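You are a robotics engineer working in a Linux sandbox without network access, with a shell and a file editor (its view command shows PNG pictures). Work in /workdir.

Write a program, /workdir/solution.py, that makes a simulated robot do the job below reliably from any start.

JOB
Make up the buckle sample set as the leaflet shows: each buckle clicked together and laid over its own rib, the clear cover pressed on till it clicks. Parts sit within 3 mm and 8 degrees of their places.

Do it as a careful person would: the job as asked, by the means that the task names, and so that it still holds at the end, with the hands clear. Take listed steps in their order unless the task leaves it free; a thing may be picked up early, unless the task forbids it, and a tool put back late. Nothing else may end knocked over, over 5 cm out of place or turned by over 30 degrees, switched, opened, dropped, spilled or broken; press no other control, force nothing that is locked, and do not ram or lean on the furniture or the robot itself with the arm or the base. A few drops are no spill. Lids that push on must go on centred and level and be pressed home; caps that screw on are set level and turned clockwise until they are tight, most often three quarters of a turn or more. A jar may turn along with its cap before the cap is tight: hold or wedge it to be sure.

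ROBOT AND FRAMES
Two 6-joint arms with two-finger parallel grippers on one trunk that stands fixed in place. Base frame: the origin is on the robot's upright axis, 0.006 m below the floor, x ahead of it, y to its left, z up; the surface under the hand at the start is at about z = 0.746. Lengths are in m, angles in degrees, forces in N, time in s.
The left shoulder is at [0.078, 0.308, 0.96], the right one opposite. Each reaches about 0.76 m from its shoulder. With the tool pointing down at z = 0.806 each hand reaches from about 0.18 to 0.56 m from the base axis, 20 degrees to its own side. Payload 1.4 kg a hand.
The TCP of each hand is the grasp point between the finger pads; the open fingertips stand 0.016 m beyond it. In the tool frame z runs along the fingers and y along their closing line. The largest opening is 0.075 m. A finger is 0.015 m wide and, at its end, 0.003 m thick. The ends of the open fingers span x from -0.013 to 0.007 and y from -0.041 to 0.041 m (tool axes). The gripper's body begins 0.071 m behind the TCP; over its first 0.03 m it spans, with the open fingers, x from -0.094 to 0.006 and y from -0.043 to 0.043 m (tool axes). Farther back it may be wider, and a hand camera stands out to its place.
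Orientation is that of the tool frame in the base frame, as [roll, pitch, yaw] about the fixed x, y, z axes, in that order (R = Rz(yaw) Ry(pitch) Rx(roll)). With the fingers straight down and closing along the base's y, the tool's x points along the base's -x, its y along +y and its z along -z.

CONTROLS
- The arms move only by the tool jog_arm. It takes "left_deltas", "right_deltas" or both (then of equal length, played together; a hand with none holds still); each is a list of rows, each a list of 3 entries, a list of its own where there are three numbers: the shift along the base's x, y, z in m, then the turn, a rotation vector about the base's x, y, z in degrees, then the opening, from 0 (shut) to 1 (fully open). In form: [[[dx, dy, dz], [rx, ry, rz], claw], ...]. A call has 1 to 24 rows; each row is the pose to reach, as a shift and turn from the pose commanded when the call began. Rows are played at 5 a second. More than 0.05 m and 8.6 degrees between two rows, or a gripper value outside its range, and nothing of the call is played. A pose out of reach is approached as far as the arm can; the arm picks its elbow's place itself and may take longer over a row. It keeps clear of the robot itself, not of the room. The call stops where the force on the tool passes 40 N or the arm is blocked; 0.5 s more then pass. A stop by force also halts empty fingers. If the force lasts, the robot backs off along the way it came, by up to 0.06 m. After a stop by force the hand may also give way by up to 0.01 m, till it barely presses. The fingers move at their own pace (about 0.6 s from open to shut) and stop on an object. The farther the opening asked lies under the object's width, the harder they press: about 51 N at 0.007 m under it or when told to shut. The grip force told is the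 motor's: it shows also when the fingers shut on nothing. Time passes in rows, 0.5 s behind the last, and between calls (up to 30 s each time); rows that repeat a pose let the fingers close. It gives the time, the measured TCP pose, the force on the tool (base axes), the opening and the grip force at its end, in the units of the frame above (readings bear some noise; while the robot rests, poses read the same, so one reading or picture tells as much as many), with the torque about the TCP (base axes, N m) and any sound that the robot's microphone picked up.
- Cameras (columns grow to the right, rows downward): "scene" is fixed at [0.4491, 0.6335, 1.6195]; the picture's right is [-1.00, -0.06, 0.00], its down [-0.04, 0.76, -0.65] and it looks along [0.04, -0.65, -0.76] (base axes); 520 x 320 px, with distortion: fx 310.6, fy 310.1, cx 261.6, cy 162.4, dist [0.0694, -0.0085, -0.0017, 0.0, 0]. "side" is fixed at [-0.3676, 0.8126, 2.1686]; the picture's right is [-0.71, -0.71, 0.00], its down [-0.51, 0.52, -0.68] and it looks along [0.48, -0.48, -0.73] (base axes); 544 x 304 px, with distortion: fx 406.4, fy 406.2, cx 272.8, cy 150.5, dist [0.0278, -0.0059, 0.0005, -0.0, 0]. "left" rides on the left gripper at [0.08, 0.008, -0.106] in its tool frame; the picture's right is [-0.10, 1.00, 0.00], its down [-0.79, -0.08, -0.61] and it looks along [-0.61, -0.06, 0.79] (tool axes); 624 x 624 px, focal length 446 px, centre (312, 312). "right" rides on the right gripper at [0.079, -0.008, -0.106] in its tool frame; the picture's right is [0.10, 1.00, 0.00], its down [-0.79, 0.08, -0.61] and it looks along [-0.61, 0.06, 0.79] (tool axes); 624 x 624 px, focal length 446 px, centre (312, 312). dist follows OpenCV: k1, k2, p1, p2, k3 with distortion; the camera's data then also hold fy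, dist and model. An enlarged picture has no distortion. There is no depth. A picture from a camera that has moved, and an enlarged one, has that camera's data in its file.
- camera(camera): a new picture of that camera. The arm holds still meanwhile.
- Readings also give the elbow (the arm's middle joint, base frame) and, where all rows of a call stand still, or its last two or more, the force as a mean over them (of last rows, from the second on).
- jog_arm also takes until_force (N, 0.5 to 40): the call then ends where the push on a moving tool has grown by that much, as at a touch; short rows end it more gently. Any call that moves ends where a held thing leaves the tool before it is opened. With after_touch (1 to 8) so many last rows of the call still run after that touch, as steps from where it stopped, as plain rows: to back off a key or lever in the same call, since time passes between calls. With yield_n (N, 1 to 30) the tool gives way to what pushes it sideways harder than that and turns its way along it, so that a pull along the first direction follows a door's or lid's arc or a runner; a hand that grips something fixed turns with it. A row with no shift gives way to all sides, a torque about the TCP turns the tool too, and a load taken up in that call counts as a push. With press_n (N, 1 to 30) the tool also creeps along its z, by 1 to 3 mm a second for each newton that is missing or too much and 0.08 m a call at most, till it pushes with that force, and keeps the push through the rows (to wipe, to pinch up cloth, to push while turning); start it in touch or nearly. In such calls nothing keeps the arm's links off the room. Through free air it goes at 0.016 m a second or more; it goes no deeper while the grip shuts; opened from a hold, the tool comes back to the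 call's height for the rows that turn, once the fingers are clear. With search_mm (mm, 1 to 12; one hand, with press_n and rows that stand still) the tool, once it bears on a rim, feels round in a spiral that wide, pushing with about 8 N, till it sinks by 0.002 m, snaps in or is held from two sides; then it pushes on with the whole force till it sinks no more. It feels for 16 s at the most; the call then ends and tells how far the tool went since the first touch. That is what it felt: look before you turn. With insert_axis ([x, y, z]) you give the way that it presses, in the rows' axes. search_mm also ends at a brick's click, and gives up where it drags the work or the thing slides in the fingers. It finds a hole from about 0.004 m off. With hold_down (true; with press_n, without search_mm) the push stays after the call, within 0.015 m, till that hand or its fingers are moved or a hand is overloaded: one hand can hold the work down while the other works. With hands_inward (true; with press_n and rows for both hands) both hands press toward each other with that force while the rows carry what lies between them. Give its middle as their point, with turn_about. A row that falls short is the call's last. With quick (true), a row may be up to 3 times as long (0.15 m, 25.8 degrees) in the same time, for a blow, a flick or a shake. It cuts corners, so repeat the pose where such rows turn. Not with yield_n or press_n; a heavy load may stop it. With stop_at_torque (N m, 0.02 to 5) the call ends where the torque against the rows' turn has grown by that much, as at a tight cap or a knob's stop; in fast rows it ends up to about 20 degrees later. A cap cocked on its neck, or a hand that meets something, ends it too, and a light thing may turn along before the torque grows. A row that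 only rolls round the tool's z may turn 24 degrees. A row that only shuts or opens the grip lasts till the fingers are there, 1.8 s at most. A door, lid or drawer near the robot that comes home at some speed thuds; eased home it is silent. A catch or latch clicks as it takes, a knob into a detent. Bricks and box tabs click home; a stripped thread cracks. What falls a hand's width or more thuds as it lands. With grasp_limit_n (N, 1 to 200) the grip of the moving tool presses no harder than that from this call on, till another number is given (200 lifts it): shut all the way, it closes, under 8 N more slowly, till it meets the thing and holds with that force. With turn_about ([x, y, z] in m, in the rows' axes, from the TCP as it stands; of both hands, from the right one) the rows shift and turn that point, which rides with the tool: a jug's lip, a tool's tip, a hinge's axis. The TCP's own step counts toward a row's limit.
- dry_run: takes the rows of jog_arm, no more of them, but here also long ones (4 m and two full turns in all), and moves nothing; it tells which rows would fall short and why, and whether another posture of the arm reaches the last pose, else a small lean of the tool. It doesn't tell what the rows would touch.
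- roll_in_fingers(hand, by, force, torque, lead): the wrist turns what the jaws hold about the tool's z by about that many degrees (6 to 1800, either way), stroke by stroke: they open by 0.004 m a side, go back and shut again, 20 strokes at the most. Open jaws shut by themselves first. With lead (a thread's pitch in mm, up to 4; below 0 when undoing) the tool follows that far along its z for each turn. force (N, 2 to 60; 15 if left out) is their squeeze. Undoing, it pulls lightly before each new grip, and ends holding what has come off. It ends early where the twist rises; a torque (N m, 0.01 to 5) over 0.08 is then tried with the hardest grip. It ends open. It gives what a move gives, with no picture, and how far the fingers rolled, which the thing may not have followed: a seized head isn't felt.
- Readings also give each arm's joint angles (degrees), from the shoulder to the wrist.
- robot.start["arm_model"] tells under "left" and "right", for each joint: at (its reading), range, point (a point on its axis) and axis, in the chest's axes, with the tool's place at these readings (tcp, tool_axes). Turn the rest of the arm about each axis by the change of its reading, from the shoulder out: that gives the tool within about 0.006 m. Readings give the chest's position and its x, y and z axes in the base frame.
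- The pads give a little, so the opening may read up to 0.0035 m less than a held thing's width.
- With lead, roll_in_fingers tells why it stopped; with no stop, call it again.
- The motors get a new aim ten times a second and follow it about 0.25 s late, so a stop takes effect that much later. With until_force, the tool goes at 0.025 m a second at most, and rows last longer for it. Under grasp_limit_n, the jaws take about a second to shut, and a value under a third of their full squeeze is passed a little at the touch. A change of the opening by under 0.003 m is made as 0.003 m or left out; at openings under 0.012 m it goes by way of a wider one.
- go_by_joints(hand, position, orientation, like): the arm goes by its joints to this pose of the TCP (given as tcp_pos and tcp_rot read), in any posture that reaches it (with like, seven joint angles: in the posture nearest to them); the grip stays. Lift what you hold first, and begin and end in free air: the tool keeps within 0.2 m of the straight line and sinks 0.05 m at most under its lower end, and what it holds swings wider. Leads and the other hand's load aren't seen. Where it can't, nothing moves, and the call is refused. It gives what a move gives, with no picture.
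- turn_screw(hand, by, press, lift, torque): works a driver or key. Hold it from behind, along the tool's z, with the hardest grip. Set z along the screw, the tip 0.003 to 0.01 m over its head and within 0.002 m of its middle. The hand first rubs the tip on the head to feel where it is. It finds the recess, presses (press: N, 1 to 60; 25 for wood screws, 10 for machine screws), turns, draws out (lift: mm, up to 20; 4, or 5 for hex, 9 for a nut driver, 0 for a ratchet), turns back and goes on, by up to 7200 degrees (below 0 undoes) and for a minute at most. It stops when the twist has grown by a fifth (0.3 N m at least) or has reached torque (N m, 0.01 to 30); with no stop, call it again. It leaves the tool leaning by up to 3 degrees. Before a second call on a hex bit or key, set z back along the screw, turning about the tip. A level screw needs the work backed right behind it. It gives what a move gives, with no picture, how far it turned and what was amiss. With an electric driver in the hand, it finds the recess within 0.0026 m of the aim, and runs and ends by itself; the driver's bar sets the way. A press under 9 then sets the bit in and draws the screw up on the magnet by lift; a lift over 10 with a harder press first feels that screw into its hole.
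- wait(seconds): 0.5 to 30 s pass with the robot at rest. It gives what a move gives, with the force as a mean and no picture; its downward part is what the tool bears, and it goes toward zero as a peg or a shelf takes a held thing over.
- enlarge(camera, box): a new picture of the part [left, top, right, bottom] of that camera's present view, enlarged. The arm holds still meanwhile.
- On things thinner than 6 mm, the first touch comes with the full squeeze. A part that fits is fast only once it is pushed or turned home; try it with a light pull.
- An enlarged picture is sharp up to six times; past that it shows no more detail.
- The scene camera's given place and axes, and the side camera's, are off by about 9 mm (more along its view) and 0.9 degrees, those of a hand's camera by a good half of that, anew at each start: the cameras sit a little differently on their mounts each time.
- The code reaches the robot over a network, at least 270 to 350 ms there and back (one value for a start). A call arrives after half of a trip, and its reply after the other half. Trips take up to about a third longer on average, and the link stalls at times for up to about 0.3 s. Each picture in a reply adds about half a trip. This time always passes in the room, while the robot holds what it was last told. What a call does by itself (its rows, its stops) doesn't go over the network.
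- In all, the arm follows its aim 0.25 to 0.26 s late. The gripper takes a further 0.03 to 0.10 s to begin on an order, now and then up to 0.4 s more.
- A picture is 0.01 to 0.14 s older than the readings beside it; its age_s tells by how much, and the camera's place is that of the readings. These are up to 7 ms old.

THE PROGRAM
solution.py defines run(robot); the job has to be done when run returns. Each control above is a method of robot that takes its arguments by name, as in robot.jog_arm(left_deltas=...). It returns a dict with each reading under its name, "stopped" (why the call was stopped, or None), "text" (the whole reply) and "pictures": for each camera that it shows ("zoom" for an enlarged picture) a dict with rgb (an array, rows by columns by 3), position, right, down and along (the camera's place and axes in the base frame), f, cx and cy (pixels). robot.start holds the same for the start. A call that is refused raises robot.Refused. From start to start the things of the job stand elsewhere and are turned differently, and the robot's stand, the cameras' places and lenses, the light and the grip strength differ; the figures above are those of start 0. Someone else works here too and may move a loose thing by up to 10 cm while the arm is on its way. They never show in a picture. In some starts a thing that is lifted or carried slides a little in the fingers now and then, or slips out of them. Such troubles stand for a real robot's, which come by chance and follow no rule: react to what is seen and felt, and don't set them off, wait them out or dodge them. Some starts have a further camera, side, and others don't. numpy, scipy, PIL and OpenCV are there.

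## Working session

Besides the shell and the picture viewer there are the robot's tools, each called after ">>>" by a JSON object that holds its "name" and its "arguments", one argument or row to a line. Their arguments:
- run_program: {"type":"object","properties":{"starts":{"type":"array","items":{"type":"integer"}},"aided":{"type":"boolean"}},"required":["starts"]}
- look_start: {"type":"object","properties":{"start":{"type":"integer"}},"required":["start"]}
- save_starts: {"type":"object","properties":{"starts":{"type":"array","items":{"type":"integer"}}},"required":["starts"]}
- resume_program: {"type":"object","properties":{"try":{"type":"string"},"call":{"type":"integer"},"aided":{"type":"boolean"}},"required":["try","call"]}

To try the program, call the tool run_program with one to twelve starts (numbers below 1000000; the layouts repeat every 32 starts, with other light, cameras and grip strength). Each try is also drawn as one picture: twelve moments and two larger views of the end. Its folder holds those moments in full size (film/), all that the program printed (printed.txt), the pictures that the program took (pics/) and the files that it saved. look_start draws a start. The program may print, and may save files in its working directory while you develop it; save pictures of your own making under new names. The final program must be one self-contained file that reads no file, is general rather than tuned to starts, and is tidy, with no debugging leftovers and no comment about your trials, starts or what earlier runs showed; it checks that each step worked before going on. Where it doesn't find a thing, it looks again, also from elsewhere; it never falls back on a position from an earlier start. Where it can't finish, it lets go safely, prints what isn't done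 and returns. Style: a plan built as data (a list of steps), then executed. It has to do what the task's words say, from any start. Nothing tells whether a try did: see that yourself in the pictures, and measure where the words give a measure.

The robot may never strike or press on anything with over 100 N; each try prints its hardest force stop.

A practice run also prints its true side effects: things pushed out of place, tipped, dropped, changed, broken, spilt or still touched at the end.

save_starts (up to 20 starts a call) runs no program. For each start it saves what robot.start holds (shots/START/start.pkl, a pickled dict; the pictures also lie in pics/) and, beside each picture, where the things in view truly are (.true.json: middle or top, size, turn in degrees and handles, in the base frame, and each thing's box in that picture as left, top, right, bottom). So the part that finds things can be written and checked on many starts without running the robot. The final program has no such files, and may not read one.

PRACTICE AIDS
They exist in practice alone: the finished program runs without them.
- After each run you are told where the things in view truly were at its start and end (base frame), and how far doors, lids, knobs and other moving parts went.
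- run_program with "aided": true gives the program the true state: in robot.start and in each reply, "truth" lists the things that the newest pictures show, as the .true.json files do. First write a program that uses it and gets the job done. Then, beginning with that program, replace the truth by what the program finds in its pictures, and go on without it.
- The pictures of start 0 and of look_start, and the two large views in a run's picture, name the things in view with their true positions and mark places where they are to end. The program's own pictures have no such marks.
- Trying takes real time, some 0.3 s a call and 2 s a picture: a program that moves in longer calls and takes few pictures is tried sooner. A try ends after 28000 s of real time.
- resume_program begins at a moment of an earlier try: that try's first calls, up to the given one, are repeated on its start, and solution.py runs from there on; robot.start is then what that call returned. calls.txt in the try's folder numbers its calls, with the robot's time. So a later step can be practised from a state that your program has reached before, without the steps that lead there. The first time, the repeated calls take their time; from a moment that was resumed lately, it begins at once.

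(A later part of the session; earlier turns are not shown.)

>>> {"name": "run_program", "arguments": {
  "starts": [118,119,120,121,122,123,124,125,126,127,128,129]
}}

```text
start 118: the program ran to its end; ended at 910 s after 343 calls; force stops 0; side effects: none; picture: runs/049_start118/film.png
truly, at the start (base frame, m): grey sample base middle [0.43, -0.159, 0.762], turned -4.0 degrees; red buckle housing middle [0.522, 0.005, 0.755], turned -76.0 degrees; green buckle housing middle [0.51, 0.2, 0.756], turned -113.0 degrees; black buckle housing middle [0.472, 0.299, 0.757], turned -87.0 degrees; red buckle tongue middle [0.458, -0.367, 0.755], turned -103.0 degrees; green buckle tongue middle [0.407, -0.274, 0.756], turned -81.0 degrees; black buckle tongue middle [0.595, -0.35, 0.757], turned -64.0 degrees; clear sample cover middle [0.623, -0.083, 0.773], turned -86.0 degrees
truly, at the end (base frame, m): grey sample base middle [0.375, -0.002, 0.762], turned -138.0 degrees; red buckle housing middle [0.437, 0.033, 0.767], turned -138.0 degrees; green buckle housing middle [0.394, -0.009, 0.768], turned -138.0 degrees; black buckle housing middle [0.344, -0.057, 0.769], turned -138.0 degrees; red buckle tongue middle [0.423, 0.048, 0.767], turned -138.0 degrees; green buckle tongue middle [0.38, 0.007, 0.768], turned -138.0 degrees; black buckle tongue middle [0.33, -0.042, 0.769], turned -138.0 degrees; clear sample cover middle [0.375, -0.002, 0.777], turned 42.0 degrees
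[126] lay the black housing over its rib: stopped in row 5 (left hand): the held thing left the tool; the commanded pose is now the measured one
[297] press the cover on: stopped in row 18 (right hand): the held thing left the tool; the commanded pose is now the measured one
[343] The set is made up.

start 119: the program ran to its end; ended at 831 s after 333 calls; force stops 0; side effects: none; picture: runs/049_start119/film.png
truly, at the start (base frame, m): grey sample base middle [0.343, -0.132, 0.743], turned -105.0 degrees; red buckle housing middle [0.571, -0.05, 0.737], turned -80.0 degrees; green buckle housing middle [0.474, -0.095, 0.737], turned -113.0 degrees; black buckle housing middle [0.565, 0.114, 0.738], turned -96.0 degrees; red buckle tongue middle [0.387, -0.532, 0.737], turned -82.0 degrees; green buckle tongue middle [0.655, -0.402, 0.737], turned -123.0 degrees; black buckle tongue middle [0.415, -0.639, 0.738], turned -70.0 degrees; clear sample cover middle [0.684, -0.131, 0.754], turned 74.0 degrees
truly, at the end (base frame, m): grey sample base middle [0.384, -0.019, 0.743], turned -137.0 degrees; red buckle housing middle [0.445, 0.016, 0.749], turned -136.0 degrees; green buckle housing middle [0.402, -0.026, 0.749], turned -137.0 degrees; black buckle housing middle [0.354, -0.076, 0.75], turned -137.0 degrees; red buckle tongue middle [0.43, 0.031, 0.749], turned -136.0 degrees; green buckle tongue middle [0.388, -0.011, 0.749], turned -137.0 degrees; black buckle tongue middle [0.339, -0.06, 0.75], turned -137.0 degrees; clear sample cover middle [0.384, -0.019, 0.758], turned 43.0 degrees
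[333] The set is made up.

start 120: the program ran to its end; ended at 808 s after 317 calls; force stops 0; side effects: none; picture: runs/049_start120/film.png
truly, at the start (base frame, m): grey sample base middle [0.473, -0.1, 0.754], turned -49.0 degrees; red buckle housing middle [0.446, 0.064, 0.748], turned -55.0 degrees; green buckle housing middle [0.614, 0.186, 0.748], turned -87.0 degrees; black buckle housing middle [0.451, 0.183, 0.749], turned -109.0 degrees; red buckle tongue middle [0.396, -0.378, 0.748], turned -89.0 degrees; green buckle tongue middle [0.456, -0.286, 0.748], turned -57.0 degrees; black buckle tongue middle [0.452, -0.456, 0.749], turned -111.0 degrees; clear sample cover middle [0.656, -0.114, 0.765], turned -93.0 degrees
truly, at the end (base frame, m): grey sample base middle [0.381, -0.004, 0.754], turned -137.0 degrees; red buckle housing middle [0.443, 0.032, 0.76], turned -137.0 degrees; green buckle housing middle [0.4, -0.011, 0.76], turned -138.0 degrees; black buckle housing middle [0.351, -0.06, 0.762], turned -137.0 degrees; red buckle tongue middle [0.428, 0.047, 0.76], turned -137.0 degrees; green buckle tongue middle [0.385, 0.005, 0.76], turned -138.0 degrees; black buckle tongue middle [0.336, -0.044, 0.762], turned -137.0 degrees; clear sample cover middle [0.381, -0.004, 0.77], turned 43.0 degrees
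[317] The set is made up.

start 121: the program ran to its end; ended at 813 s after 322 calls; force stops 0; side effects: none; picture: runs/049_start121/film.png
truly, at the start (base frame, m): grey sample base middle [0.365, -0.048, 0.758], turned 126.0 degrees; red buckle housing middle [0.664, 0.039, 0.752], turned -48.0 degrees; green buckle housing middle [0.543, 0.158, 0.752], turned -132.0 degrees; black buckle housing middle [0.688, 0.158, 0.753], turned -73.0 degrees; red buckle tongue middle [0.521, -0.358, 0.752], turned -136.0 degrees; green buckle tongue middle [0.403, -0.241, 0.752], turned -109.0 degrees; black buckle tongue middle [0.438, -0.48, 0.753], turned -84.0 degrees; clear sample cover middle [0.615, -0.12, 0.769], turned 58.0 degrees
truly, at the end (base frame, m): grey sample base middle [0.384, -0.011, 0.758], turned -136.0 degrees; red buckle housing middle [0.445, 0.025, 0.764], turned -136.0 degrees; green buckle housing middle [0.402, -0.018, 0.765], turned -136.0 degrees; black buckle housing middle [0.354, -0.068, 0.766], turned -136.0 degrees; red buckle tongue middle [0.43, 0.04, 0.764], turned -136.0 degrees; green buckle tongue middle [0.387, -0.003, 0.765], turned -136.0 degrees; black buckle tongue middle [0.34, -0.053, 0.766], turned -136.0 degrees; clear sample cover middle [0.384, -0.011, 0.774], turned 44.0 degrees
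[322] The set is made up.

start 122: the program ran to its end; ended at 1168 s after 450 calls; force stops 0; side effects: none; picture: runs/049_start122/film.png
truly, at the start (base frame, m): grey sample base middle [0.524, 0.119, 0.745], turned 42.0 degrees; red buckle housing middle [0.387, 0.324, 0.738], turned -5.0 degrees; green buckle housing middle [0.516, 0.343, 0.739], turned -57.0 degrees; black buckle housing middle [0.256, 0.429, 0.74], turned -66.0 degrees; red buckle tongue middle [0.559, -0.016, 0.738], turned -73.0 degrees; green buckle tongue middle [0.731, 0.102, 0.739], turned -25.0 degrees; black buckle tongue middle [0.784, -0.114, 0.74], turned -35.0 degrees; clear sample cover middle [0.641, 0.263, 0.756], turned -44.0 degrees; leaflet middle [0.76, 0.404, 0.865], turned -46.0 degrees
truly, at the end (base frame, m): grey sample base middle [0.383, -0.004, 0.745], turned -128.0 degrees; red buckle housing middle [0.438, 0.04, 0.75], turned -128.0 degrees; green buckle housing middle [0.402, -0.009, 0.751], turned -128.0 degrees; black buckle housing middle [0.362, -0.065, 0.752], turned -128.0 degrees; red buckle tongue middle [0.421, 0.053, 0.75], turned -128.0 degrees; green buckle tongue middle [0.385, 0.004, 0.751], turned -128.0 degrees; black buckle tongue middle [0.345, -0.052, 0.752], turned -128.0 degrees; clear sample cover middle [0.383, -0.004, 0.76], turned -128.0 degrees; parts bin for barrels middle [0.112, -0.69, 0.653], turned -131.0 degrees
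[121] lay the green housing over its rib: the fingers missed the green housing
[450] The set is made up.

start 123: the program ran to its end; ended at 799 s after 329 calls; force stops 0; side effects: none; picture: runs/049_start123/film.png
truly, at the start (base frame, m): grey sample base middle [0.396, -0.122, 0.744], turned -157.0 degrees; red buckle housing middle [0.438, 0.065, 0.737], turned -70.0 degrees; green buckle housing middle [0.428, 0.164, 0.738], turned -63.0 degrees; black buckle housing middle [0.639, 0.272, 0.739], turned -49.0 degrees; red buckle tongue middle [0.523, -0.363, 0.737], turned -86.0 degrees; green buckle tongue middle [0.638, -0.197, 0.738], turned -58.0 degrees; black buckle tongue middle [0.496, -0.483, 0.739], turned -84.0 degrees; clear sample cover middle [0.697, -0.375, 0.755], turned -92.0 degrees
truly, at the end (base frame, m): grey sample base middle [0.38, -0.012, 0.744], turned -130.0 degrees; red buckle housing middle [0.437, 0.031, 0.749], turned -131.0 degrees; green buckle housing middle [0.399, -0.017, 0.75], turned -131.0 degrees; black buckle housing middle [0.356, -0.072, 0.751], turned -130.0 degrees; red buckle tongue middle [0.421, 0.044, 0.749], turned -131.0 degrees; green buckle tongue middle [0.383, -0.003, 0.75], turned -131.0 degrees; black buckle tongue middle [0.34, -0.058, 0.751], turned -130.0 degrees; clear sample cover middle [0.38, -0.012, 0.759], turned -130.0 degrees
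[329] The set is made up.

start 124: the program ran to its end; ended at 711 s after 283 calls; force stops 0; side effects: none; picture: runs/049_start124/film.png
truly, at the start (base frame, m): grey sample base middle [0.394, -0.086, 0.746], turned 128.0 degrees; red buckle housing middle [0.531, 0.085, 0.739], turned -75.0 degrees; green buckle housing middle [0.439, 0.148, 0.74], turned -111.0 degrees; black buckle housing middle [0.615, 0.231, 0.741], turned -112.0 degrees; red buckle tongue middle [0.452, -0.404, 0.739], turned -115.0 degrees; green buckle tongue middle [0.499, -0.323, 0.74], turned -108.0 degrees; black buckle tongue middle [0.576, -0.458, 0.741], turned -93.0 degrees; clear sample cover middle [0.642, -0.046, 0.757], turned -102.0 degrees
truly, at the end (base frame, m): grey sample base middle [0.385, -0.01, 0.746], turned -133.0 degrees; red buckle housing middle [0.444, 0.03, 0.751], turned -132.0 degrees; green buckle housing middle [0.404, -0.016, 0.752], turned -133.0 degrees; black buckle housing middle [0.358, -0.069, 0.753], turned -133.0 degrees; red buckle tongue middle [0.428, 0.044, 0.751], turned -132.0 degrees; green buckle tongue middle [0.388, -0.002, 0.752], turned -133.0 degrees; black buckle tongue middle [0.343, -0.054, 0.753], turned -133.0 degrees; clear sample cover middle [0.385, -0.01, 0.761], turned -133.0 degrees
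[283] The set is made up.

start 125: the program ran to its end; ended at 794 s after 306 calls; force stops 0; side effects: none; picture: runs/049_start125/film.png
truly, at the start (base frame, m): grey sample base middle [0.399, -0.125, 0.754], turned 99.0 degrees; red buckle housing middle [0.435, 0.143, 0.747], turned -85.0 degrees; green buckle housing middle [0.508, 0.207, 0.748], turned -96.0 degrees; black buckle housing middle [0.471, 0.346, 0.749], turned -95.0 degrees; red buckle tongue middle [0.512, -0.351, 0.747], turned -60.0 degrees; green buckle tongue middle [0.522, -0.149, 0.748], turned -111.0 degrees; black buckle tongue middle [0.57, -0.436, 0.749], turned -104.0 degrees; clear sample cover middle [0.629, 0.134, 0.765], turned -98.0 degrees
truly, at the end (base frame, m): grey sample base middle [0.387, -0.009, 0.754], turned -134.0 degrees; red buckle housing middle [0.446, 0.03, 0.76], turned -134.0 degrees; green buckle housing middle [0.405, -0.015, 0.76], turned -134.0 degrees; black buckle housing middle [0.36, -0.067, 0.761], turned -134.0 degrees; red buckle tongue middle [0.431, 0.044, 0.76], turned -134.0 degrees; green buckle tongue middle [0.39, -0.001, 0.76], turned -134.0 degrees; black buckle tongue middle [0.344, -0.052, 0.761], turned -134.0 degrees; clear sample cover middle [0.387, -0.009, 0.769], turned -134.0 degrees
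[306] The set is made up.

start 126: the program ran to its end; ended at 674 s after 269 calls; force stops 0; side effects: none; picture: runs/049_start126/film.png
truly, at the start (base frame, m): grey sample base middle [0.404, 0.05, 0.759], turned 112.0 degrees; red buckle housing middle [0.572, 0.162, 0.753], turned -109.0 degrees; green buckle housing middle [0.568, 0.239, 0.753], turned -88.0 degrees; black buckle housing middle [0.498, 0.321, 0.754], turned -74.0 degrees; red buckle tongue middle [0.411, -0.184, 0.753], turned -130.0 degrees; green buckle tongue middle [0.551, -0.184, 0.753], turned -77.0 degrees; black buckle tongue middle [0.542, -0.366, 0.754], turned -88.0 degrees; clear sample cover middle [0.624, -0.026, 0.77], turned -64.0 degrees
truly, at the end (base frame, m): grey sample base middle [0.372, -0.004, 0.759], turned -136.0 degrees; red buckle housing middle [0.434, 0.032, 0.765], turned -136.0 degrees; green buckle housing middle [0.392, -0.011, 0.765], turned -137.0 degrees; black buckle housing middle [0.344, -0.061, 0.766], turned -136.0 degrees; red buckle tongue middle [0.419, 0.048, 0.765], turned -136.0 degrees; green buckle tongue middle [0.377, 0.005, 0.765], turned -137.0 degrees; black buckle tongue middle [0.329, -0.046, 0.766], turned -136.0 degrees; clear sample cover middle [0.372, -0.004, 0.774], turned -136.0 degrees
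[269] The set is made up.

start 127: the program ran to its end; ended at 747 s after 291 calls; force stops 0; side effects: none; picture: runs/049_start127/film.png
truly, at the start (base frame, m): grey sample base middle [0.432, -0.038, 0.749], turned 127.0 degrees; red buckle housing middle [0.584, 0.097, 0.743], turned -92.0 degrees; green buckle housing middle [0.501, 0.174, 0.743], turned -95.0 degrees; black buckle housing middle [0.446, 0.292, 0.744], turned -46.0 degrees; red buckle tongue middle [0.48, -0.198, 0.743], turned -112.0 degrees; green buckle tongue middle [0.39, -0.243, 0.743], turned -72.0 degrees; black buckle tongue middle [0.578, -0.425, 0.744], turned -46.0 degrees; clear sample cover middle [0.641, -0.055, 0.76], turned -92.0 degrees
truly, at the end (base frame, m): grey sample base middle [0.381, 0.0, 0.749], turned -131.0 degrees; red buckle housing middle [0.439, 0.042, 0.755], turned -131.0 degrees; green buckle housing middle [0.4, -0.005, 0.755], turned -130.0 degrees; black buckle housing middle [0.356, -0.059, 0.757], turned -131.0 degrees; red buckle tongue middle [0.423, 0.056, 0.755], turned -131.0 degrees; green buckle tongue middle [0.384, 0.009, 0.755], turned -130.0 degrees; black buckle tongue middle [0.34, -0.045, 0.757], turned -131.0 degrees; clear sample cover middle [0.381, 0.0, 0.765], turned -131.0 degrees
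[291] The set is made up.

start 128: the program ran to its end; ended at 902 s after 351 calls; force stops 0; side effects: none; picture: runs/049_start128/film.png
truly, at the start (base frame, m): grey sample base middle [0.484, -0.043, 0.761], turned -61.0 degrees; red buckle housing middle [0.555, 0.142, 0.754], turned -71.0 degrees; green buckle housing middle [0.391, 0.226, 0.755], turned -90.0 degrees; black buckle housing middle [0.598, 0.319, 0.756], turned -51.0 degrees; red buckle tongue middle [0.55, -0.213, 0.754], turned -88.0 degrees; green buckle tongue middle [0.428, -0.211, 0.755], turned -105.0 degrees; black buckle tongue middle [0.677, -0.417, 0.756], turned -101.0 degrees; clear sample cover middle [0.657, -0.024, 0.772], turned -83.0 degrees
truly, at the end (base frame, m): grey sample base middle [0.379, -0.007, 0.761], turned -136.0 degrees; red buckle housing middle [0.44, 0.03, 0.766], turned -136.0 degrees; green buckle housing middle [0.398, -0.013, 0.767], turned -136.0 degrees; black buckle housing middle [0.35, -0.064, 0.768], turned -136.0 degrees; red buckle tongue middle [0.425, 0.045, 0.766], turned -136.0 degrees; green buckle tongue middle [0.383, 0.002, 0.767], turned -136.0 degrees; black buckle tongue middle [0.336, -0.048, 0.768], turned -136.0 degrees; clear sample cover middle [0.379, -0.007, 0.776], turned -136.0 degrees
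[25] calibrate the arms: the views of the base do not agree
[351] The set is made up.

start 129: the program ran to its end; ended at 743 s after 300 calls; force stops 0; side effects: none; picture: runs/049_start129/film.png
truly, at the start (base frame, m): grey sample base middle [0.371, -0.071, 0.749], turned 74.0 degrees; red buckle housing middle [0.461, 0.117, 0.742], turned -81.0 degrees; green buckle housing middle [0.534, 0.211, 0.743], turned -134.0 degrees; black buckle housing middle [0.651, 0.284, 0.744], turned -57.0 degrees; red buckle tongue middle [0.508, -0.347, 0.742], turned -112.0 degrees; green buckle tongue middle [0.429, -0.237, 0.743], turned -110.0 degrees; black buckle tongue middle [0.431, -0.329, 0.744], turned -92.0 degrees; clear sample cover middle [0.626, -0.175, 0.76], turned -87.0 degrees
truly, at the end (base frame, m): grey sample base middle [0.375, -0.025, 0.749], turned -138.0 degrees; red buckle housing middle [0.438, 0.009, 0.754], turned -138.0 degrees; green buckle housing middle [0.394, -0.032, 0.755], turned -139.0 degrees; black buckle housing middle [0.344, -0.08, 0.756], turned -138.0 degrees; red buckle tongue middle [0.424, 0.025, 0.754], turned -138.0 degrees; green buckle tongue middle [0.38, -0.016, 0.755], turned -139.0 degrees; black buckle tongue middle [0.33, -0.064, 0.756], turned -138.0 degrees; clear sample cover middle [0.375, -0.025, 0.764], turned -138.0 degrees
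[300] The set is made up.
```

```bash
cd /workdir && cat mk.sh && ./mk.sh && wc solution.py && python3 lint.py | grep -v foreign; grep -n -i "trace\|debug\|truth\|open(" solution.py; cat ok.py
```

```text
#!/bin/bash
# mk.sh [exp files]: solution.py = src/*.py + experiment
cd /workdir; python3 - "$@" <<'P'
import sys,glob
open('solution.py','w').write('\n\n'.join(open(f).read().strip('\n')+'\n' for f in sorted(glob.glob('src/*.py'))+sys.argv[1:]))
compile(open('solution.py').read(),'solution.py','exec')
P
 1883 11399 90468 solution.py
ARITY 777 re.search('heard.*(snap|click)', reply['text'])
unbound {'trouble'}
unused ['run']
long []
import sys,re,glob
# troubles and call counts of a batch
for r in sorted(glob.glob('/workdir/runs/'+sys.argv[1]+'*/log.txt')):
    L=open(r).read().split('\n'); st=[(int(re.match(r'\[ *(\d+)',l)[1]),l.split('STEP ')[1].split(' cpu')[0]) for l in L if 'STEP' in l]
    slow=[(a[0],a[1],b[0]-a[0]) for a,b in zip(st,st[1:]) if b[0]-a[0]>55]
    print(r.split('/')[-2],L[-2],slow)
```

>>> {"name": "run_program", "arguments": {
  "starts": [130,131,132,133,134,135,136,137,138,139,140,141]
}}

```text
start 130: the program ran to its end; ended at 790 s after 309 calls; force stops 0; side effects: none; picture: runs/050_start130/film.png
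truly, at the start (base frame, m): grey sample base middle [0.422, -0.094, 0.749], turned 40.0 degrees; red buckle housing middle [0.607, 0.045, 0.742], turned -87.0 degrees; green buckle housing middle [0.417, 0.175, 0.743], turned -121.0 degrees; black buckle housing middle [0.554, 0.298, 0.744], turned -108.0 degrees; red buckle tongue middle [0.489, -0.397, 0.742], turned -102.0 degrees; green buckle tongue middle [0.474, -0.287, 0.743], turned -67.0 degrees; black buckle tongue middle [0.693, -0.358, 0.744], turned -109.0 degrees; clear sample cover middle [0.66, -0.149, 0.76], turned -86.0 degrees
truly, at the end (base frame, m): grey sample base middle [0.387, -0.012, 0.749], turned -132.0 degrees; red buckle housing middle [0.445, 0.028, 0.754], turned -132.0 degrees; green buckle housing middle [0.406, -0.018, 0.755], turned -132.0 degrees; black buckle housing middle [0.361, -0.07, 0.756], turned -132.0 degrees; red buckle tongue middle [0.429, 0.042, 0.754], turned -132.0 degrees; green buckle tongue middle [0.39, -0.004, 0.755], turned -132.0 degrees; black buckle tongue middle [0.345, -0.056, 0.756], turned -132.0 degrees; clear sample cover middle [0.387, -0.012, 0.764], turned -132.0 degrees
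lay the black housing over its rib: stopped in row 7 (left hand): the held thing left the tool; the commanded pose is now the measured one
The set is made up.

start 131: the program ran to its end; ended at 769 s after 304 calls; force stops 0; side effects: none; picture: runs/050_start131/film.png
truly, at the start (base frame, m): grey sample base middle [0.377, -0.016, 0.754], turned -72.0 degrees; red buckle housing middle [0.519, 0.075, 0.748], turned -77.0 degrees; green buckle housing middle [0.459, 0.184, 0.748], turned -124.0 degrees; black buckle housing middle [0.668, 0.236, 0.749], turned -76.0 degrees; red buckle tongue middle [0.454, -0.382, 0.748], turned -84.0 degrees; green buckle tongue middle [0.401, -0.271, 0.748], turned -98.0 degrees; black buckle tongue middle [0.654, -0.427, 0.749], turned -98.0 degrees; clear sample cover middle [0.66, 0.012, 0.765], turned -100.0 degrees
truly, at the end (base frame, m): grey sample base middle [0.381, 0.004, 0.754], turned -131.0 degrees; red buckle housing middle [0.438, 0.046, 0.76], turned -130.0 degrees; green buckle housing middle [0.4, -0.001, 0.76], turned -131.0 degrees; black buckle housing middle [0.357, -0.055, 0.761], turned -130.0 degrees; red buckle tongue middle [0.422, 0.059, 0.76], turned -130.0 degrees; green buckle tongue middle [0.384, 0.013, 0.76], turned -131.0 degrees; black buckle tongue middle [0.341, -0.041, 0.761], turned -130.0 degrees; clear sample cover middle [0.381, 0.004, 0.769], turned 49.0 degrees
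The set is made up.

start 132: the program ran to its end; ended at 723 s after 279 calls; force stops 0; side effects: none; picture: runs/050_start132/film.png
truly, at the start (base frame, m): grey sample base middle [0.392, -0.038, 0.743], turned -61.0 degrees; red buckle housing middle [0.452, 0.118, 0.736], turned -84.0 degrees; green buckle housing middle [0.472, 0.201, 0.737], turned -126.0 degrees; black buckle housing middle [0.604, 0.3, 0.738], turned -58.0 degrees; red buckle tongue middle [0.504, -0.35, 0.736], turned -120.0 degrees; green buckle tongue middle [0.588, -0.155, 0.737], turned -75.0 degrees; black buckle tongue middle [0.562, -0.428, 0.738], turned -82.0 degrees; clear sample cover middle [0.625, 0.11, 0.754], turned 84.0 degrees
truly, at the end (base frame, m): grey sample base middle [0.36, -0.008, 0.743], turned -138.0 degrees; red buckle housing middle [0.422, 0.026, 0.748], turned -138.0 degrees; green buckle housing middle [0.379, -0.015, 0.749], turned -138.0 degrees; black buckle housing middle [0.329, -0.063, 0.75], turned -138.0 degrees; red buckle tongue middle [0.408, 0.042, 0.748], turned -138.0 degrees; green buckle tongue middle [0.365, 0.001, 0.749], turned -138.0 degrees; black buckle tongue middle [0.315, -0.047, 0.75], turned -138.0 degrees; clear sample cover middle [0.36, -0.008, 0.758], turned 42.0 degrees
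The set is made up.

start 133: the program ran to its end; ended at 811 s after 328 calls; force stops 0; side effects: none; picture: runs/050_start133/film.png
truly, at the start (base frame, m): grey sample base middle [0.388, -0.073, 0.748], turned -112.0 degrees; red buckle housing middle [0.483, 0.143, 0.742], turned -57.0 degrees; green buckle housing middle [0.611, 0.084, 0.742], turned -111.0 degrees; black buckle housing middle [0.64, 0.188, 0.743], turned -87.0 degrees; red buckle tongue middle [0.456, -0.349, 0.742], turned -93.0 degrees; green buckle tongue middle [0.491, -0.258, 0.742], turned -101.0 degrees; black buckle tongue middle [0.419, -0.422, 0.743], turned -88.0 degrees; clear sample cover middle [0.588, -0.088, 0.759], turned -81.0 degrees
truly, at the end (base frame, m): grey sample base middle [0.385, -0.018, 0.748], turned -134.0 degrees; red buckle housing middle [0.445, 0.02, 0.754], turned -134.0 degrees; green buckle housing middle [0.404, -0.025, 0.754], turned -134.0 degrees; black buckle housing middle [0.358, -0.076, 0.755], turned -135.0 degrees; red buckle tongue middle [0.43, 0.035, 0.754], turned -134.0 degrees; green buckle tongue middle [0.389, -0.01, 0.754], turned -134.0 degrees; black buckle tongue middle [0.343, -0.061, 0.755], turned -135.0 degrees; clear sample cover middle [0.385, -0.018, 0.763], turned -134.0 degrees
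press the cover on: stopped in row 7 (right hand): the held thing left the tool; the commanded pose is now the measured one
The set is made up.

start 134: the program ran to its end; ended at 896 s after 352 calls; force stops 0; side effects: none; picture: runs/050_start134/film.png
truly, at the start (base frame, m): grey sample base middle [0.505, -0.123, 0.75], turned -173.0 degrees; red buckle housing middle [0.381, 0.009, 0.743], turned -90.0 degrees; green buckle housing middle [0.465, 0.137, 0.744], turned -100.0 degrees; black buckle housing middle [0.651, 0.251, 0.745], turned -97.0 degrees; red buckle tongue middle [0.447, -0.327, 0.743], turned -99.0 degrees; green buckle tongue middle [0.415, -0.25, 0.744], turned -85.0 degrees; black buckle tongue middle [0.667, -0.465, 0.745], turned -38.0 degrees; clear sample cover middle [0.637, 0.075, 0.761], turned -88.0 degrees
truly, at the end (base frame, m): grey sample base middle [0.379, -0.012, 0.75], turned -140.0 degrees; red buckle housing middle [0.443, 0.02, 0.755], turned -140.0 degrees; green buckle housing middle [0.397, -0.02, 0.756], turned -140.0 degrees; black buckle housing middle [0.347, -0.067, 0.757], turned -139.0 degrees; red buckle tongue middle [0.429, 0.037, 0.755], turned -140.0 degrees; green buckle tongue middle [0.384, -0.004, 0.756], turned -140.0 degrees; black buckle tongue middle [0.333, -0.051, 0.757], turned -139.0 degrees; clear sample cover middle [0.379, -0.012, 0.765], turned 40.0 degrees
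calibrate the arms: the views of the base do not agree
The set is made up.

start 135: the program ran to its end; ended at 782 s after 311 calls; force stops 0; side effects: none; picture: runs/050_start135/film.png
truly, at the start (base frame, m): grey sample base middle [0.345, -0.142, 0.743], turned 79.0 degrees; red buckle housing middle [0.54, 0.1, 0.736], turned -67.0 degrees; green buckle housing middle [0.568, 0.039, 0.737], turned -93.0 degrees; black buckle housing middle [0.407, 0.224, 0.738], turned -106.0 degrees; red buckle tongue middle [0.467, -0.322, 0.736], turned -130.0 degrees; green buckle tongue middle [0.61, -0.242, 0.737], turned -118.0 degrees; black buckle tongue middle [0.561, -0.341, 0.738], turned -62.0 degrees; clear sample cover middle [0.546, -0.105, 0.754], turned -168.0 degrees
truly, at the end (base frame, m): grey sample base middle [0.382, -0.014, 0.743], turned -134.0 degrees; red buckle housing middle [0.442, 0.024, 0.748], turned -133.0 degrees; green buckle housing middle [0.401, -0.02, 0.749], turned -135.0 degrees; black buckle housing middle [0.354, -0.072, 0.75], turned -134.0 degrees; red buckle tongue middle [0.426, 0.039, 0.748], turned -133.0 degrees; green buckle tongue middle [0.385, -0.005, 0.749], turned -135.0 degrees; black buckle tongue middle [0.339, -0.057, 0.75], turned -134.0 degrees; clear sample cover middle [0.382, -0.014, 0.758], turned -135.0 degrees
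draw the base near: the fingers missed the base
draw the base near: the base is not where it was
The set is made up.

start 136: the program ran to its end; ended at 757 s after 296 calls; force stops 0; side effects: none; picture: runs/050_start136/film.png
truly, at the start (base frame, m): grey sample base middle [0.44, -0.09, 0.744], turned -16.0 degrees; red buckle housing middle [0.504, 0.087, 0.737], turned -106.0 degrees; green buckle housing middle [0.524, 0.157, 0.738], turned -130.0 degrees; black buckle housing middle [0.659, 0.091, 0.739], turned -89.0 degrees; red buckle tongue middle [0.354, -0.359, 0.737], turned -135.0 degrees; green buckle tongue middle [0.403, -0.25, 0.738], turned -103.0 degrees; black buckle tongue middle [0.594, -0.397, 0.739], turned -44.0 degrees; clear sample cover middle [0.626, -0.23, 0.755], turned 86.0 degrees
truly, at the end (base frame, m): grey sample base middle [0.369, -0.005, 0.744], turned -132.0 degrees; red buckle housing middle [0.427, 0.035, 0.749], turned -132.0 degrees; green buckle housing middle [0.388, -0.011, 0.75], turned -132.0 degrees; black buckle housing middle [0.344, -0.064, 0.751], turned -131.0 degrees; red buckle tongue middle [0.411, 0.049, 0.749], turned -132.0 degrees; green buckle tongue middle [0.373, 0.004, 0.75], turned -132.0 degrees; black buckle tongue middle [0.328, -0.05, 0.751], turned -131.0 degrees; clear sample cover middle [0.369, -0.005, 0.759], turned 48.0 degrees
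The set is made up.

start 137: the program ran to its end; ended at 771 s after 306 calls; force stops 0; side effects: none; picture: runs/050_start137/film.png
truly, at the start (base frame, m): grey sample base middle [0.446, 0.019, 0.755], turned 95.0 degrees; red buckle housing middle [0.592, 0.156, 0.748], turned -79.0 degrees; green buckle housing middle [0.363, 0.197, 0.749], turned -101.0 degrees; black buckle housing middle [0.622, 0.367, 0.75], turned -111.0 degrees; red buckle tongue middle [0.421, -0.24, 0.748], turned -58.0 degrees; green buckle tongue middle [0.415, -0.142, 0.749], turned -88.0 degrees; black buckle tongue middle [0.629, -0.386, 0.75], turned -70.0 degrees; clear sample cover middle [0.63, -0.062, 0.766], turned -90.0 degrees
truly, at the end (base frame, m): grey sample base middle [0.378, -0.005, 0.755], turned -139.0 degrees; red buckle housing middle [0.441, 0.028, 0.761], turned -139.0 degrees; green buckle housing middle [0.396, -0.012, 0.761], turned -139.0 degrees; black buckle housing middle [0.347, -0.06, 0.762], turned -139.0 degrees; red buckle tongue middle [0.427, 0.044, 0.761], turned -139.0 degrees; green buckle tongue middle [0.382, 0.004, 0.761], turned -139.0 degrees; black buckle tongue middle [0.333, -0.044, 0.762], turned -139.0 degrees; clear sample cover middle [0.378, -0.005, 0.77], turned 41.0 degrees
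The set is made up.

start 138: the program ran to its end; ended at 757 s after 306 calls; force stops 0; side effects: none; picture: runs/050_start138/film.png
truly, at the start (base frame, m): grey sample base middle [0.422, 0.003, 0.757], turned -180.0 degrees; red buckle housing middle [0.504, 0.175, 0.751], turned -63.0 degrees; green buckle housing middle [0.427, 0.162, 0.751], turned -113.0 degrees; black buckle housing middle [0.426, 0.323, 0.752], turned -72.0 degrees; red buckle tongue middle [0.497, -0.259, 0.751], turned -113.0 degrees; green buckle tongue middle [0.538, -0.159, 0.751], turned -78.0 degrees; black buckle tongue middle [0.696, -0.339, 0.752], turned -86.0 degrees; clear sample cover middle [0.649, -0.147, 0.768], turned -94.0 degrees
truly, at the end (base frame, m): grey sample base middle [0.382, 0.002, 0.757], turned -136.0 degrees; red buckle housing middle [0.443, 0.038, 0.763], turned -136.0 degrees; green buckle housing middle [0.401, -0.005, 0.763], turned -136.0 degrees; black buckle housing middle [0.353, -0.055, 0.764], turned -136.0 degrees; red buckle tongue middle [0.428, 0.053, 0.763], turned -136.0 degrees; green buckle tongue middle [0.386, 0.01, 0.763], turned -136.0 degrees; black buckle tongue middle [0.338, -0.04, 0.764], turned -136.0 degrees; clear sample cover middle [0.382, 0.002, 0.772], turned -136.0 degrees
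press the cover on: stopped in row 16 (right hand): the held thing left the tool; the commanded pose is now the measured one
The set is made up.

start 139: the program ran to its end; ended at 781 s after 313 calls; force stops 0; side effects: none; picture: runs/050_start139/film.png
truly, at the start (base frame, m): grey sample base middle [0.491, -0.078, 0.748], turned -11.0 degrees; red buckle housing middle [0.529, 0.106, 0.741], turned -59.0 degrees; green buckle housing middle [0.452, 0.201, 0.742], turned -96.0 degrees; black buckle housing middle [0.588, 0.261, 0.743], turned -77.0 degrees; red buckle tongue middle [0.435, -0.271, 0.741], turned -75.0 degrees; green buckle tongue middle [0.686, -0.24, 0.742], turned -120.0 degrees; black buckle tongue middle [0.661, -0.41, 0.743], turned -110.0 degrees; clear sample cover middle [0.68, -0.039, 0.759], turned -84.0 degrees
truly, at the end (base frame, m): grey sample base middle [0.381, -0.009, 0.748], turned -132.0 degrees; red buckle housing middle [0.439, 0.031, 0.753], turned -132.0 degrees; green buckle housing middle [0.4, -0.015, 0.754], turned -133.0 degrees; black buckle housing middle [0.356, -0.068, 0.755], turned -132.0 degrees; red buckle tongue middle [0.423, 0.046, 0.753], turned -132.0 degrees; green buckle tongue middle [0.384, 0.0, 0.754], turned -133.0 degrees; black buckle tongue middle [0.34, -0.054, 0.755], turned -132.0 degrees; clear sample cover middle [0.381, -0.009, 0.763], turned -132.0 degrees
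calibrate the arms: the views of the base do not agree
The set is made up.

start 140: the program ran to its end; ended at 740 s after 291 calls; force stops 0; side effects: none; picture: runs/050_start140/film.png
truly, at the start (base frame, m): grey sample base middle [0.474, -0.076, 0.757], turned 150.0 degrees; red buckle housing middle [0.409, 0.083, 0.751], turned -79.0 degrees; green buckle housing middle [0.499, 0.235, 0.751], turned -138.0 degrees; black buckle housing middle [0.634, 0.263, 0.752], turned -98.0 degrees; red buckle tongue middle [0.459, -0.33, 0.751], turned -110.0 degrees; green buckle tongue middle [0.525, -0.239, 0.751], turned -105.0 degrees; black buckle tongue middle [0.487, -0.447, 0.752], turned -109.0 degrees; clear sample cover middle [0.681, 0.04, 0.768], turned -95.0 degrees
truly, at the end (base frame, m): grey sample base middle [0.375, -0.005, 0.757], turned -137.0 degrees; red buckle housing middle [0.436, 0.03, 0.763], turned -137.0 degrees; green buckle housing middle [0.393, -0.012, 0.763], turned -137.0 degrees; black buckle housing middle [0.345, -0.061, 0.764], turned -137.0 degrees; red buckle tongue middle [0.422, 0.046, 0.763], turned -137.0 degrees; green buckle tongue middle [0.379, 0.004, 0.763], turned -137.0 degrees; black buckle tongue middle [0.33, -0.045, 0.764], turned -137.0 degrees; clear sample cover middle [0.375, -0.005, 0.773], turned 43.0 degrees
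The set is made up.

start 141: the program ran to its end; ended at 793 s after 316 calls; force stops 0; side effects: none; picture: runs/050_start141/film.png
truly, at the start (base frame, m): grey sample base middle [0.333, 0.021, 0.747], turned 59.0 degrees; red buckle housing middle [0.483, 0.131, 0.74], turned -63.0 degrees; green buckle housing middle [0.418, 0.196, 0.741], turned -74.0 degrees; black buckle housing middle [0.639, 0.261, 0.742], turned -103.0 degrees; red buckle tongue middle [0.525, -0.206, 0.74], turned -90.0 degrees; green buckle tongue middle [0.418, -0.209, 0.741], turned -50.0 degrees; black buckle tongue middle [0.605, -0.363, 0.742], turned -95.0 degrees; clear sample cover middle [0.59, -0.045, 0.758], turned 87.0 degrees
truly, at the end (base frame, m): grey sample base middle [0.37, -0.004, 0.747], turned -135.0 degrees; red buckle housing middle [0.43, 0.033, 0.752], turned -135.0 degrees; green buckle housing middle [0.389, -0.011, 0.753], turned -135.0 degrees; black buckle housing middle [0.342, -0.062, 0.754], turned -135.0 degrees; red buckle tongue middle [0.414, 0.048, 0.752], turned -135.0 degrees; green buckle tongue middle [0.373, 0.004, 0.753], turned -135.0 degrees; black buckle tongue middle [0.326, -0.047, 0.754], turned -135.0 degrees; clear sample cover middle [0.37, -0.004, 0.762], turned 45.0 degrees
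The set is made up.
```

```bash
cd /workdir && ls runs/050_start130; grep -n "SEAT\|RIB" src/*.py | head -30
```

```text
calls.txt
film
film.png
pics
printed.txt
solution.py
```

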